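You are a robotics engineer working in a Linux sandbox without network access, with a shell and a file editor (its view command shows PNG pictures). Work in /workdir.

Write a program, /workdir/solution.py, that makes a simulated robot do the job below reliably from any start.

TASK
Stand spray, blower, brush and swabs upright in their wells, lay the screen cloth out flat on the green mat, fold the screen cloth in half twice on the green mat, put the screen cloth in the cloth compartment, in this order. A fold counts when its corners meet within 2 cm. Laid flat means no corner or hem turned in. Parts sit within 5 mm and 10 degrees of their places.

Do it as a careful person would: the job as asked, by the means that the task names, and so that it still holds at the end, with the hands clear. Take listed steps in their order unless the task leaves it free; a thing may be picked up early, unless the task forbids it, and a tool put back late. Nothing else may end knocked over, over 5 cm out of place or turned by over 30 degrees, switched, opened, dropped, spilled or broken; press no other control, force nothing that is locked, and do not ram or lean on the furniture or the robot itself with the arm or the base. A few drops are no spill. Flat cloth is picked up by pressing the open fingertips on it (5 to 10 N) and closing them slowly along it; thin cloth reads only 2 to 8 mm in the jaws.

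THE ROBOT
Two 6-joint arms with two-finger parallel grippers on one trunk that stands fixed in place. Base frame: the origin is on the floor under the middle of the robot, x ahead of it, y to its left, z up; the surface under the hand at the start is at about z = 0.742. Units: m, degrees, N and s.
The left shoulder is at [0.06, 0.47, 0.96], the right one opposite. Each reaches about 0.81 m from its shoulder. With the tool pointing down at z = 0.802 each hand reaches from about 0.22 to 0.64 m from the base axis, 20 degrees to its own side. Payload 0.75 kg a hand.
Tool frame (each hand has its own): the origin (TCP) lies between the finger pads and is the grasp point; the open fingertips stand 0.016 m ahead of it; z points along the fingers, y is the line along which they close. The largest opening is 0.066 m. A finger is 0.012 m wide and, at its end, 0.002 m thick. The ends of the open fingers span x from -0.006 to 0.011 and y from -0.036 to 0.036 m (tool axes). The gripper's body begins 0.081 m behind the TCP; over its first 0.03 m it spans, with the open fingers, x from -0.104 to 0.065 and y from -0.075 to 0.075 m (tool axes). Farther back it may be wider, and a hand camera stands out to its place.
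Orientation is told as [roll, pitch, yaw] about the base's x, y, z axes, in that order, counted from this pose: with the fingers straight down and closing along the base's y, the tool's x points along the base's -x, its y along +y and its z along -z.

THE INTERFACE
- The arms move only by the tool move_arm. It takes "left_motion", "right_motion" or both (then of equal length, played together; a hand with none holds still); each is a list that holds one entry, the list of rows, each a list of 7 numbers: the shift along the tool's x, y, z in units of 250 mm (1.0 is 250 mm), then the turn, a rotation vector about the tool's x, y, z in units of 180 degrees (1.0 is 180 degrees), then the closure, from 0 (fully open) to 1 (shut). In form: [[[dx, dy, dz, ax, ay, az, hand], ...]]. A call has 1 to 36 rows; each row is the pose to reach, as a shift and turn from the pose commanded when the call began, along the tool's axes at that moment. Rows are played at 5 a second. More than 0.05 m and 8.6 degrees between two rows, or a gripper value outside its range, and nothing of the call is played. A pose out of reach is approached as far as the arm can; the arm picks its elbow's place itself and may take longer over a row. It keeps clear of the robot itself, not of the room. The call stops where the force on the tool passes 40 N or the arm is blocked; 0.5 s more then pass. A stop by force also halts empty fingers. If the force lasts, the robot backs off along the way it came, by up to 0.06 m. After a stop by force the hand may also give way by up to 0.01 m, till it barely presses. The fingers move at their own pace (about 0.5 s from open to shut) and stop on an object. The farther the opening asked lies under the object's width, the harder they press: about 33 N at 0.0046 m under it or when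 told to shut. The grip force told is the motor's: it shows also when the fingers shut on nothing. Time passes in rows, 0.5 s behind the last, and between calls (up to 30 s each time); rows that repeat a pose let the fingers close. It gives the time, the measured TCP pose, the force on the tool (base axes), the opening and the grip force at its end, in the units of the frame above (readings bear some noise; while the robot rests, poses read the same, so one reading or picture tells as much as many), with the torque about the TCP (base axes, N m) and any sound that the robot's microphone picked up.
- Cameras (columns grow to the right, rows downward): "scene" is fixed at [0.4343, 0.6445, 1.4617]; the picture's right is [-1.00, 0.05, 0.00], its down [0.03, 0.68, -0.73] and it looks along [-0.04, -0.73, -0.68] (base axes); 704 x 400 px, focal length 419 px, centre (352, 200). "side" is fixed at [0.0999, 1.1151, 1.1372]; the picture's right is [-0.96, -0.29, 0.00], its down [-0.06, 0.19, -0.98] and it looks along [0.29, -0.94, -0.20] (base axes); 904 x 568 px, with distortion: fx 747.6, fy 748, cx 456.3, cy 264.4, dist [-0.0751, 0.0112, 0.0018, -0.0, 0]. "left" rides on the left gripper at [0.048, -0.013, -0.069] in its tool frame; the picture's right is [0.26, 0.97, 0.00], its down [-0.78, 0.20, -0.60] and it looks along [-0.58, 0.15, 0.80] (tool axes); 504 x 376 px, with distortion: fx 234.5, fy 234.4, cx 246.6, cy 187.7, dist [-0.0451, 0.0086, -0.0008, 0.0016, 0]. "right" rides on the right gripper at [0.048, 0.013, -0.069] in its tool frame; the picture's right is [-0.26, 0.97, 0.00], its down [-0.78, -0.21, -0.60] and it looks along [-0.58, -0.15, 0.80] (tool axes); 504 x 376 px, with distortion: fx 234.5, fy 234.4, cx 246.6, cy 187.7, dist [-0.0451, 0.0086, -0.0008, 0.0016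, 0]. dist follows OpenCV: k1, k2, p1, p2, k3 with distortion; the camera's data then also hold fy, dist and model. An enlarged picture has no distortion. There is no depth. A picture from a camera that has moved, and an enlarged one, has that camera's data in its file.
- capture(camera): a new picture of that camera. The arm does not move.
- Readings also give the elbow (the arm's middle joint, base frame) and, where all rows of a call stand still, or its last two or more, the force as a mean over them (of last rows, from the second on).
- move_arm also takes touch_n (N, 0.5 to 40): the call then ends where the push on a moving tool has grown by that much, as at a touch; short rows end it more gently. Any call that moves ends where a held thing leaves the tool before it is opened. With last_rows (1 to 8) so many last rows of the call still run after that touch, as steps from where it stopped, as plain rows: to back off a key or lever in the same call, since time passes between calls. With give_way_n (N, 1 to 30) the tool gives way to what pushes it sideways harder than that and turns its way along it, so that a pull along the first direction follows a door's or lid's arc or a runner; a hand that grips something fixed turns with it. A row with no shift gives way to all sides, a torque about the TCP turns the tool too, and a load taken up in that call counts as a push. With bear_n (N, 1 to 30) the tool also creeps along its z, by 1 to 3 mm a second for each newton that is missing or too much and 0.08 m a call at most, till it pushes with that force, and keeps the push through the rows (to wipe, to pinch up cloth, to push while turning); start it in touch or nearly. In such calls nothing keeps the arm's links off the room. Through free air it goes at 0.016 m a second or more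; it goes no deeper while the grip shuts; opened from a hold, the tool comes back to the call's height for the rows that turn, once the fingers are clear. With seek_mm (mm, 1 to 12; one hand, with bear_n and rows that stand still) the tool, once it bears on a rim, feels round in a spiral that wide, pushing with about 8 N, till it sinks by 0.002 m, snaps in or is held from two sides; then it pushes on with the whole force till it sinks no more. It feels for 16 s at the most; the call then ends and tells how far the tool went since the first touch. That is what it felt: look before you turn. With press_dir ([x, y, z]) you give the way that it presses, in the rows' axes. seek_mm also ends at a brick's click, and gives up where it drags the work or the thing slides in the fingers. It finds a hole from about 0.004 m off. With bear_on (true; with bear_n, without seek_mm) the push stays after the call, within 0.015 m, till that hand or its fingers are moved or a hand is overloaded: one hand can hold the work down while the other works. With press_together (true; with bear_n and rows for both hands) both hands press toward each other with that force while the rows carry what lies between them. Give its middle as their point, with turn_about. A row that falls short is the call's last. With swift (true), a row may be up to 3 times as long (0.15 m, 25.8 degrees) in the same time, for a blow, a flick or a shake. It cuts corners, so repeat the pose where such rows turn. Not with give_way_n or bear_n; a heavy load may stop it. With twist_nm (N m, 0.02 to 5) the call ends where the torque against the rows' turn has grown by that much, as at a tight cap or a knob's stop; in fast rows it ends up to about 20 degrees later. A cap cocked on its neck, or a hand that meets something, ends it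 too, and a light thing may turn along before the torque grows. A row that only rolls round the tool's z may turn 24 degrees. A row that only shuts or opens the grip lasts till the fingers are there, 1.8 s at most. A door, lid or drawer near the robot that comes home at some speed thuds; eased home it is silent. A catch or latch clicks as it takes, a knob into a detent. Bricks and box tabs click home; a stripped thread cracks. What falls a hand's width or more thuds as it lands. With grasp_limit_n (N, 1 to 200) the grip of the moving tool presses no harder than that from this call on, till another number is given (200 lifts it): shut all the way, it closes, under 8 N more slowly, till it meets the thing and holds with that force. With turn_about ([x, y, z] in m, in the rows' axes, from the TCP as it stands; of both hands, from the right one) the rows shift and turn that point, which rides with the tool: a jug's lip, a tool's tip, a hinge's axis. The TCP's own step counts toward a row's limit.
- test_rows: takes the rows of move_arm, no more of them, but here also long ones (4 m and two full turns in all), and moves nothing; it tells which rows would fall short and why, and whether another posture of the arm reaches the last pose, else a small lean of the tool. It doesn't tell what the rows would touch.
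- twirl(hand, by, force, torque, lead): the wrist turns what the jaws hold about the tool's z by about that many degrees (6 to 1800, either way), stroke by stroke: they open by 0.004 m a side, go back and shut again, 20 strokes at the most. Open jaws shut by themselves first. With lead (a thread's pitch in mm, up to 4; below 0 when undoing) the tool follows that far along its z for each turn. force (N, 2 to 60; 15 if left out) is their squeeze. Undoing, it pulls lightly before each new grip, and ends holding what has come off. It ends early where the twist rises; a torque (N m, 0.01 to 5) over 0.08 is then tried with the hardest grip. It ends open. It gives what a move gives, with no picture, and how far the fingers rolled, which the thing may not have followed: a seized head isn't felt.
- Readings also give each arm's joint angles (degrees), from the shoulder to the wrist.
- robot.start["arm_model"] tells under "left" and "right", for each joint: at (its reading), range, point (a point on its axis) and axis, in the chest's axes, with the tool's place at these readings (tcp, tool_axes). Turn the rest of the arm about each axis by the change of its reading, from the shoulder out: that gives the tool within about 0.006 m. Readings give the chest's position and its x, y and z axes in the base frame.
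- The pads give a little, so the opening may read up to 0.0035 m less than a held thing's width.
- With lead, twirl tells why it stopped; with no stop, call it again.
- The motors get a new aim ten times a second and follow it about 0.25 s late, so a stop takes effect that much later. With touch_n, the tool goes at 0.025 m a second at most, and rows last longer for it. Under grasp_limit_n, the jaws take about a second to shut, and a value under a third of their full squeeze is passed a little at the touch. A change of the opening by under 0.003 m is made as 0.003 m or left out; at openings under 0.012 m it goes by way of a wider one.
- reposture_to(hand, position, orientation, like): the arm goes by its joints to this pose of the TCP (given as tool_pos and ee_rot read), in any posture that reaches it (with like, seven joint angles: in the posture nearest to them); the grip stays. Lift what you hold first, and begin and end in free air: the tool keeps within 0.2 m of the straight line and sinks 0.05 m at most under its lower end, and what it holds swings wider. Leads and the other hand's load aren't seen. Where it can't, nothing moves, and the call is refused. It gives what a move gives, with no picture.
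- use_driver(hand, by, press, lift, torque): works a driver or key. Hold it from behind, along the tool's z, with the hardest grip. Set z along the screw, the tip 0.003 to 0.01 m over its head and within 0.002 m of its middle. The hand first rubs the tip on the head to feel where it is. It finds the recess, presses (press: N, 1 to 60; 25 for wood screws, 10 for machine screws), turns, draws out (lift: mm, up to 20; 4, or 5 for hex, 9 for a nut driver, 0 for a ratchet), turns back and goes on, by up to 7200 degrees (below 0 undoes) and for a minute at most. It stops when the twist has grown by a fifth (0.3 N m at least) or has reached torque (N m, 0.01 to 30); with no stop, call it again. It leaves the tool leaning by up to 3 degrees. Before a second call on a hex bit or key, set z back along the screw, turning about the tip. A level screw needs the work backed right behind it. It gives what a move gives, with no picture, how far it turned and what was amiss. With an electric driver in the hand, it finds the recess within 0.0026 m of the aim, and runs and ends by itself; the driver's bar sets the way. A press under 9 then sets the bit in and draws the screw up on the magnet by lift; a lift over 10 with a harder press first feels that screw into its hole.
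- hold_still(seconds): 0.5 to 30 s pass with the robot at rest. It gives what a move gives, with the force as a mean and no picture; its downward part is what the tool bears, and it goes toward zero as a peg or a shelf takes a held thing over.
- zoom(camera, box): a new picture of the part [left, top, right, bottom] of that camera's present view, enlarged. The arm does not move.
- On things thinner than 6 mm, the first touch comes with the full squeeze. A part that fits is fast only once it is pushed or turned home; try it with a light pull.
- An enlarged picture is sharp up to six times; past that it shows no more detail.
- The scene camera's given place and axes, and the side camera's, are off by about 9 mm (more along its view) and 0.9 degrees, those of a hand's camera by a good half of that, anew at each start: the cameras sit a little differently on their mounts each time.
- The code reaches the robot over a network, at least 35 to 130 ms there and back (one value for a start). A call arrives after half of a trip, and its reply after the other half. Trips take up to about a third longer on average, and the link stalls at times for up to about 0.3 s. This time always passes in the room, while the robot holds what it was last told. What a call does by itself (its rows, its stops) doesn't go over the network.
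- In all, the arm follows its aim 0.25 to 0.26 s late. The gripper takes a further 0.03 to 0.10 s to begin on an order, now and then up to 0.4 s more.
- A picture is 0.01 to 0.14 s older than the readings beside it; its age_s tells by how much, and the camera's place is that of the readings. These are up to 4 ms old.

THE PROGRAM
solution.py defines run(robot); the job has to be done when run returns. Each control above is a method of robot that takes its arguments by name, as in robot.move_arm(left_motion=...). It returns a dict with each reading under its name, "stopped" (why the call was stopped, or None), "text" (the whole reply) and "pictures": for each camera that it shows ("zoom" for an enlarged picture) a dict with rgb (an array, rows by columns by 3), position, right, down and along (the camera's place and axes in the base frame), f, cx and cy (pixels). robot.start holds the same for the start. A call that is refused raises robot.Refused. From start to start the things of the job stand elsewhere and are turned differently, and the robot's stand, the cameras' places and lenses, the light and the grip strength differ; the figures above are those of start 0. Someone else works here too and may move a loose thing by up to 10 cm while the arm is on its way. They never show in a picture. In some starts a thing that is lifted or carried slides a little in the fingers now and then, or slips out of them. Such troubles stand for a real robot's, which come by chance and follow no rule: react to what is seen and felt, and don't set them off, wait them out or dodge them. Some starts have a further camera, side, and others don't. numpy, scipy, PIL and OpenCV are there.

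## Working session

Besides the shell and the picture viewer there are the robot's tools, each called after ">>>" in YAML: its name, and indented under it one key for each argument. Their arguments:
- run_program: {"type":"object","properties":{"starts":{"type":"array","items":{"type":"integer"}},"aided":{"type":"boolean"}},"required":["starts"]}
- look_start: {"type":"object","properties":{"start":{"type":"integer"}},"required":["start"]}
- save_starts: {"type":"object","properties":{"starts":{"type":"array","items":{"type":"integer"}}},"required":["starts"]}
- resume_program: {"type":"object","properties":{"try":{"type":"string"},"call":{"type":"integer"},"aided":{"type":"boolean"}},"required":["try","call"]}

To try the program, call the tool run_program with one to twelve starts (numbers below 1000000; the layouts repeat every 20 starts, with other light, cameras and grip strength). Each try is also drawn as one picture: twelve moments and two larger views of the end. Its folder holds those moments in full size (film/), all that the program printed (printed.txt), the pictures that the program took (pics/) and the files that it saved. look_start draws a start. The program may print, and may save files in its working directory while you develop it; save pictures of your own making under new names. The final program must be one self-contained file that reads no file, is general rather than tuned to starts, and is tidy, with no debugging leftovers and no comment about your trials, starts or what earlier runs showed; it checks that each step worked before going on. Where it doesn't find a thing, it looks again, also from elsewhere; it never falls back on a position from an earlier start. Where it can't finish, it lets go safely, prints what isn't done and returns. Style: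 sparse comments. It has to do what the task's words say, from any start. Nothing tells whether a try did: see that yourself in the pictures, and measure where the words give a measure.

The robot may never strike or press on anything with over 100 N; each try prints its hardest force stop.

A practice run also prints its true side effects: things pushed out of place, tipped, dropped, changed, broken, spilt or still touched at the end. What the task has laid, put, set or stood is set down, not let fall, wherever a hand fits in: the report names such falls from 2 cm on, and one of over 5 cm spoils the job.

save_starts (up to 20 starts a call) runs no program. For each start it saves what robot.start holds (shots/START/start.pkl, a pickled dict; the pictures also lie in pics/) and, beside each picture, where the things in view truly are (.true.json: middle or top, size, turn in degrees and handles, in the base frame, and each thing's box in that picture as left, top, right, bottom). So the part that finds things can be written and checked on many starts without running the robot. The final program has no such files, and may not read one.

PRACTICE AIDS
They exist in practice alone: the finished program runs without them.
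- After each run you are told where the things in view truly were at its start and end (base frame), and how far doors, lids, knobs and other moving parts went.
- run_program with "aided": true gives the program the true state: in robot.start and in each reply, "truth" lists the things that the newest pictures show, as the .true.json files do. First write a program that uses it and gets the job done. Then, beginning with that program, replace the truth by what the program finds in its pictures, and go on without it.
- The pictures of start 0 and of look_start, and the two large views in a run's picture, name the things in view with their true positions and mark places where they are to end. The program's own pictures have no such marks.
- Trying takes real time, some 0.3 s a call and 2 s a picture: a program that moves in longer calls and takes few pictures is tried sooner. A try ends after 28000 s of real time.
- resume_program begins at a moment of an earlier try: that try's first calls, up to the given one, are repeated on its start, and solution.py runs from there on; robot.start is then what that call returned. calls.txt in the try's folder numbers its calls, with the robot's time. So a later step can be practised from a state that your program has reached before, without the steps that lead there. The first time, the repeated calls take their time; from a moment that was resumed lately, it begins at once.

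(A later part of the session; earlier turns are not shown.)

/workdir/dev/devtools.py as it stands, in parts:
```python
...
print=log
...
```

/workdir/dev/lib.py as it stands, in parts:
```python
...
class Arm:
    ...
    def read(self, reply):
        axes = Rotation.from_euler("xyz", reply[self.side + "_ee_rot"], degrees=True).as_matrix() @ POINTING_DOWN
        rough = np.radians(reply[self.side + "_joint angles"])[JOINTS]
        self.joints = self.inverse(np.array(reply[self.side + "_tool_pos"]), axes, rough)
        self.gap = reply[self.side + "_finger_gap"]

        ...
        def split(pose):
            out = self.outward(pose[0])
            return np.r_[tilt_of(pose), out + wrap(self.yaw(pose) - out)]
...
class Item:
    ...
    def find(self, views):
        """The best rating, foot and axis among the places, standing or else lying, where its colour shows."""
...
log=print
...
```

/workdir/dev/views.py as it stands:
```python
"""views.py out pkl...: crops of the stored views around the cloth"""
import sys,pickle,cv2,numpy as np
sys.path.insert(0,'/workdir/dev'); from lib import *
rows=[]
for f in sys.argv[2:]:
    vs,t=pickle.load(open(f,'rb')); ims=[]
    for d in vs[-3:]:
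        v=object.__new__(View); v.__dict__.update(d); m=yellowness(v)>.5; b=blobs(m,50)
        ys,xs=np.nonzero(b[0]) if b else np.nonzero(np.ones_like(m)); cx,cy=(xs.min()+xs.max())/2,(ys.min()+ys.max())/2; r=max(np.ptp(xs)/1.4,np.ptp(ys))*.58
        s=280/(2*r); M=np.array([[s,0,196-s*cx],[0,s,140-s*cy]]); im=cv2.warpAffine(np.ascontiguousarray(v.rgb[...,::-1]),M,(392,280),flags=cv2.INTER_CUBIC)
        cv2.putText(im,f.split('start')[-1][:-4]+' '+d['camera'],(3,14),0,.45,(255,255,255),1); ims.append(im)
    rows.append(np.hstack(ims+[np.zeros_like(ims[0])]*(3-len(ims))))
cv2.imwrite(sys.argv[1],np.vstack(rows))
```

```bash
cd /workdir && cat > dev/sm.py <<'E'
"""one compact line per start: the cloth states in order"""
import sys,re
for d in sys.argv[1:]:
    t=open(d+'/log.txt').read(); t=t[t.find('CHECKPOINT items') if 'CHECKPOINT items' in t else 0:]; out=[]
    for l in t.split('\n'):
        l=re.sub(r'np.float64\(([^)]*)\)',r'\1',l)
        m=re.match(r'n(\d+)_(look|stowed) c (\d+) t [\d.]+ w \d+ +(\[\[.*?\]\]|None) ([\d.]+|None) (.*?) ?\[[-\d.]+, [-\d.]+\] ?\(',l)
        if m:
            q=m[6].replace(', ',',')
            q=re.sub(r'FLAT sides (\S+) z (\S+) top \d+',r'F\1z\2',q); q=re.sub(r'STRIP \S+=(\d+) \S+=(\d+)',r'STRIP \1,\2',q); q=re.sub(r' top \d+','',q).replace('PACKET max ','PK')
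            out.append(('\n   ' if q else '')+('n%s c%s '%(m[1],m[3]) if q else '')+m[5].lstrip('0')+(' '+q if q else ''))
        elif l.startswith('pinched'): out.append('p'+'/'.join(str(round(float(x)*1000)) for x in re.findall(r'0\.\d+',l)) if not re.search(r'0\.00[3-9]|0\.01',l) else 'p'+'/'.join('%.1f'%(float(x)*1000) for x in re.findall(r'0\.\d+',l)))
        elif l.startswith('draw'): out.append('D')
        elif l.startswith('widen'): out.append('W%d'%(float(l.split()[2])*1000))
        elif l.startswith('misfit 0.294 0.294') and 'inf' not in l:
            v=[float(x) for x in re.findall(r'[\d.]+',l[l.index('['):l.index(']')])]
            if max(v)<.025: out.append('m%d,%d'%(v[0]*1000,v[1]*1000))
        elif l.startswith('LOST'): out.append('LOST:'+'>'.join(re.findall(r', in (\w+)',l)[-2:]))
        elif 'TOO NEAR' in l: out.append('NEAR')
        elif 'passed its limit' in l: out.append('FORCE')
        elif 'note:' in l: out.append('!')
        elif l.startswith(('Stopped','The kit')): out.append(l[:22])
    print(d[-7:].replace('start',''),re.sub(r'(! )+','! ',' '.join(out)))
E
python3 dev/sm.py runs/063_*
```

```text
60 .21 D p3.2 .25 W182 .26 D p2 .45 W383 p2 .59 p2 
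   n44 c309 .99 F[-2,-3,-11,2]z[3,17,1,6] m7,9 p2/2 
   n46 c335 .51 STRIP 7,21 p4.2 
   n49 c356 .26 PK19 [[1,0,19],[5,3,1],[-1,1,2],[-5,-3,1]] p3.0 
   n56 c376 .26 PK21 [[5,-11,17],[1,4,5],[-2,5,5],[-4,2,3]] The kit is packed.
61 .23 D p2 .44 W313 .44 D p2 .48 W329 p8.7 .5 .51 D p2 .38 W332 p2 .62 .62 D p2 .39 W258 .41 D p2 .38 W363 p2 .59 p2 .76 p3.0/2.1 .78 p2/2 .78 p2/2 .75 p2/2 
   n65 c527 .93 F[-31,-34,-3,-28]z[10,1,15,10] p0/2 ! p2 
   n67 c563 .94 F[-23,-27,-22,-34]z[9,2,21,11] m20,23 D p2 .44 W331 p2 .54 .54 p2/2 Stopped: the cloth cou
62 .22 D p2 .31 W290 .31 D p2 .49 W354 p2 .62 .62 p2/0 p2 
   n49 c345 .96 F[-25,-34,-33,-8]z[23,17,1,16] m17,19 p2/2 
   n51 c373 .92 F[-25,-19,-29,-27]z[5,1,5,1] p2/2 
   n53 c402 .86 F[-77,-24,-51,-19]z[16,3,1,1] p2/2 .81 p2/3 
   n57 c458 .9 F[-81,-17,-5,-31]z[7,1,17,16] p2/2 
   n59 c485 .86 F[-85,-27,-48,-6]z[4,3,1,13] p2/2 
   n61 c515 .94 F[-53,-26,-29,-15]z[1,1,4,26] p2/2 
   n63 c542 .98 F[-12,-17,-26,-3]z[15,16,1,5] m7,13 p2/2 
   n65 c568 .5 STRIP 23,32 p3 Stopped: the cloth cou
63 .19 D LOST:touch>shift_in .19 D p4.2 .25 W194 .27 D p2 .3 W248 .31 D p2 .45 W360 p2 .56 .57 D p2 .56 W346 p2 .64 .66 p2/2 
   n52 c388 .89 F[-2,-61,-34,-1]z[4,10,4,9] p2/1 
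   n54 c415 .99 F[-8,-10,-2,-3]z[1,1,1,16] m7,7 p2/2 
   n56 c443 .52 STRIP 16,28 p3.9 
   n59 c465 .27 PK28 [[6,2,25],[-17,-8,10],[7,4,1],[5,2,14]] p3.1 
   n66 c485 .26 PK39 [[6,5,26],[-22,-17,7],[9,7,3],[8,5,14]] The kit is packed.
64 .19 D p2 .32 W232 .34 D p2 .42 W356 p2 .72 .72 p2/0 p2 
   n45 c322 .95 F[-6,-6,-4,-37]z[8,1,1,14] p2/1 
   n47 c349 1.0 F[2,-2,1,-3]z[1,10,10,2] m4,5 p2/3 
   n49 c375 .53 STRIP 9,15 p2 
   n52 c397 .26 PK23 [[3,9,18],[7,-2,5],[3,1,1],[-12,-9,15]] p3.3 
   n59 c417 .24 PK36 [[3,9,22],[8,-1,10],[4,11,3],[-16,-18,13]] The kit is packed.
65 .2 D p2 .32 W298 .35 D p3 .39 W352 p2 .56 p2 .64 p2/2 
   n46 c323 .99 F[1,-8,-2,1]z[1,12,1,1] m5,8 p2/2 
   n48 c349 .52 STRIP 8,9 p3 
   n51 c371 .26 PK36 [[1,5,1],[-11,-18,26],[1,12,13],[10,1,3]] p8.8 
   n58 c391 .25 PK26 [[2,3,3],[-10,-13,20],[-1,10,18],[9,0,5]] The kit is packed.
66 .23 D p2 .36 W269 .36 D p2 .31 W352 p2 .58 p2 
   n45 c313 .88 F[2,2,-93,-12]z[10,5,25,1] p2/2 
   n47 c343 .97 F[3,-18,-8,0]z[1,17,1,1] m15,8 p2/2 
   n49 c373 .99 F[-1,-1,0,-7]z[4,1,2,15] m8,4 p2/2 
   n51 c401 .53 STRIP 5,17 p4.3 
   n54 c426 .27 PK18 [[-3,1,1],[-3,-4,19],[4,5,12],[1,-2,6]] p9.1 
   n61 c446 .26 PK19 [[-3,2,3],[2,-11,16],[1,6,14],[-1,2,10]] The kit is packed.
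67 .26 D p2 .37 W256 .39 D p2 .37 W276 .37 D p2 .38 W245 .39 D p2 .34 W256 .35 D p0 p0 p2 .32 W253 .32 D p2 .39 W347 p2 .5 p2 .6 p2/2 
   n65 c471 .88 F[-27,-41,-71,-9]z[14,8,1,1] NEAR LOST:pinch>touch 
   n66 c475 .88 F[-27,-41,-71,-9]z[14,8,1,1] NEAR LOST:pinch>touch 
   n67 c479 .88 F[-27,-41,-71,-9]z[14,8,1,1] D p2 .48 W316 .5 D p2 .45 W329 .46 D p2 .52 W356 p2 .63 Stopped: the cloth cou
68 .2 D p2 .28 W254 .3 D p2 .4 W324 .42 D p2 .36 W277 .37 D p2 .36 W339 p2 .63 p2 .64 D p2 .37 W332 p2 .47 .48 D p2 .29 W240 .3 D p2 .26 W298 .27 D p2 .36 W376 p2 .49 .49 D p2 .45 W280 .45 D p3.2 .53 W334 p2 .66 .67 p2/2 
   n68 c574 .88 F[-36,-46,-15,-28]z[1,12,1,25] p2/2 Stopped: the cloth cou
69 .23 D p2 .37 W238 .38 D p0 p3 .39 W270 .4 D p2 .37 W356 p2 .7 .72 p2/2 
   n48 c357 .96 F[-7,-3,-17,-14]z[4,1,1,2] m20,15 p2/2 
   n50 c385 .98 F[-11,-2,-7,-6]z[9,12,6,2] m8,12 p2/2 
   n52 c414 .52 STRIP 6,10 p3.2 
   n55 c435 .26 PK27 [[7,1,4],[-1,2,1],[-5,-10,25],[-1,8,6]] p7.4 
   n62 c455 .25 PK24 [[4,3,8],[-4,3,3],[-2,-11,23],[2,6,15]] The kit is packed.
70 .2 D p3.1 .31 W275 .32 D p1 .33 W284 .33 D p2 LOST:draw_out>carry .24 D p2 .47 W284 .47 D p2 .41 W291 .42 D p2 .32 W303 .32 D p3 .35 W280 .36 D p2 .42 W319 .43 D p2 .5 W347 p3 .64 .64 p2/2 
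   n61 c471 .97 F[-23,-13,-5,-12]z[16,17,1,1] m13,17 NEAR LOST:pinch>touch 
   n62 c475 .97 F[-23,-13,-5,-12]z[16,17,1,1] m13,18 NEAR LOST:pinch>touch Stopped: the cloth cou
71 .27 D p2 .37 W345 p2 .45 p2 .8 p2/2 
   n44 c301 .99 F[-5,-3,-3,-11]z[1,1,2,21] m6,5 p3/2 
   n46 c329 .98 F[-2,-12,-26,-5]z[1,19,19,1] m10,8 p2/2 
   n48 c357 .5 STRIP 18,28 p7.3 
   n51 c379 .27 PK21 [[3,-4,20],[2,-1,2],[-1,3,5],[-5,3,1]] p3.6 
   n58 c401 .27 PK27 [[11,-14,12],[-1,3,7],[-4,7,10],[-6,5,3]] The kit is packed.
```

```bash
cd /workdir; python3 dev/cl.py runs/060_start60 2>/dev/null; grep -E "^n(3[7-9]|4[0-4])_|pinched|  plan" runs/063_start60/log.txt | tail -32 | sed 's/array//g' | cut -c1-175 | awk '/plan/{if(p++)next} !/plan/{p=0} {print}'; python3 dev/views.py tmp/g.png runs/063_start60/n4[046]_look.pkl runs/063_start60/n42_look.pkl
```

```text
n37_look c 223 t 391.3 w 536 [[0.318, 0.245, 0.741], [0.346, 0.139, 0.741], [0.427, 0.106, 0.752], [0.297, 0.167, 0.741]] 0.21  [0.0657, 0.066] ('area 0.173', [0.181, 0.162])
pinched [('left', 0.0032)]
n38_look c 238 t 421.4 w 678 [[0.335, 0.256, 0.741], [0.296, 0.127, 0.756], [0.368, 0.085, 0.744], [0.298, 0.227, 0.76]] 0.25  [0.003, 0.066] ('area 0.248', [0.157, 0.21])
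n39_look c 246 t 429.1 w 695 [[0.335, 0.256, 0.741], [0.296, 0.127, 0.756], [0.368, 0.084, 0.741], [0.295, 0.223, 0.757]] 0.26  [0.066, 0.066] ('area 0.249', [0.149, 0.218])
pinched [('left', 0.0016)]
n40_look c 260 t 461.8 w 799 [[0.304, -0.114, 0.743], [0.356, 0.094, 0.741], [0.38, 0.283, 0.767], [0.316, 0.037, 0.744]] 0.45  [0.0013, 0.066] ('area 0.470', [0.154, 0.406])
  plan -8.74 -8.92 [('Hold', ([0.348, 0.27 ]), 0.0), ('Hold', ([ 0.366, -0.062]), 1.05)] turn -3
pinched [('right', 0.0019)]
n41_hung c 274 t 486.5 w 872 [[0.295, -0.275, 1.009], [0.363, -0.071, 0.848], [0.387, 0.071, 1.06], [0.366, -0.175, 0.909]] 0.18  [0.0013, 0.0019] 
n42_look c 284 t 501.8 w 937 [[0.516, -0.318, 0.743], [0.372, -0.068, 0.745], [0.588, 0.067, 0.771], [0.438, -0.17, 0.743]] 0.59  [0.0015, 0.0658] ('area 0.612', [0.275, 0.323
  plan 2.62 1.21 [('Hold', ([0.565, 0.068]), 0.0), ('Vertex', ([ 0.368, -0.066]), 0.22)] turn 55
pinched [('right', 0.0018)]
n43_hung c 296 t 524.6 w 1019 [[0.36, -0.274, 0.782], [0.348, -0.244, 1.05], [0.367, 0.032, 1.06], [0.331, -0.002, 0.777]] 0.11  [0.0013, 0.0016] 
n44_look c 309 t 548.0 w 1066 [[0.309, -0.279, 0.745], [0.597, -0.24, 0.759], [0.579, 0.042, 0.743], [0.285, 0.012, 0.748]] 0.99 FLAT sides [-2, -3, -11, 2] z [3, 17, 1, 6] to
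pinched [('right', 0.0022), ('left', 0.0022)]
pinched [('right', 0.0042)]
pinched [('right', 0.003)]
```

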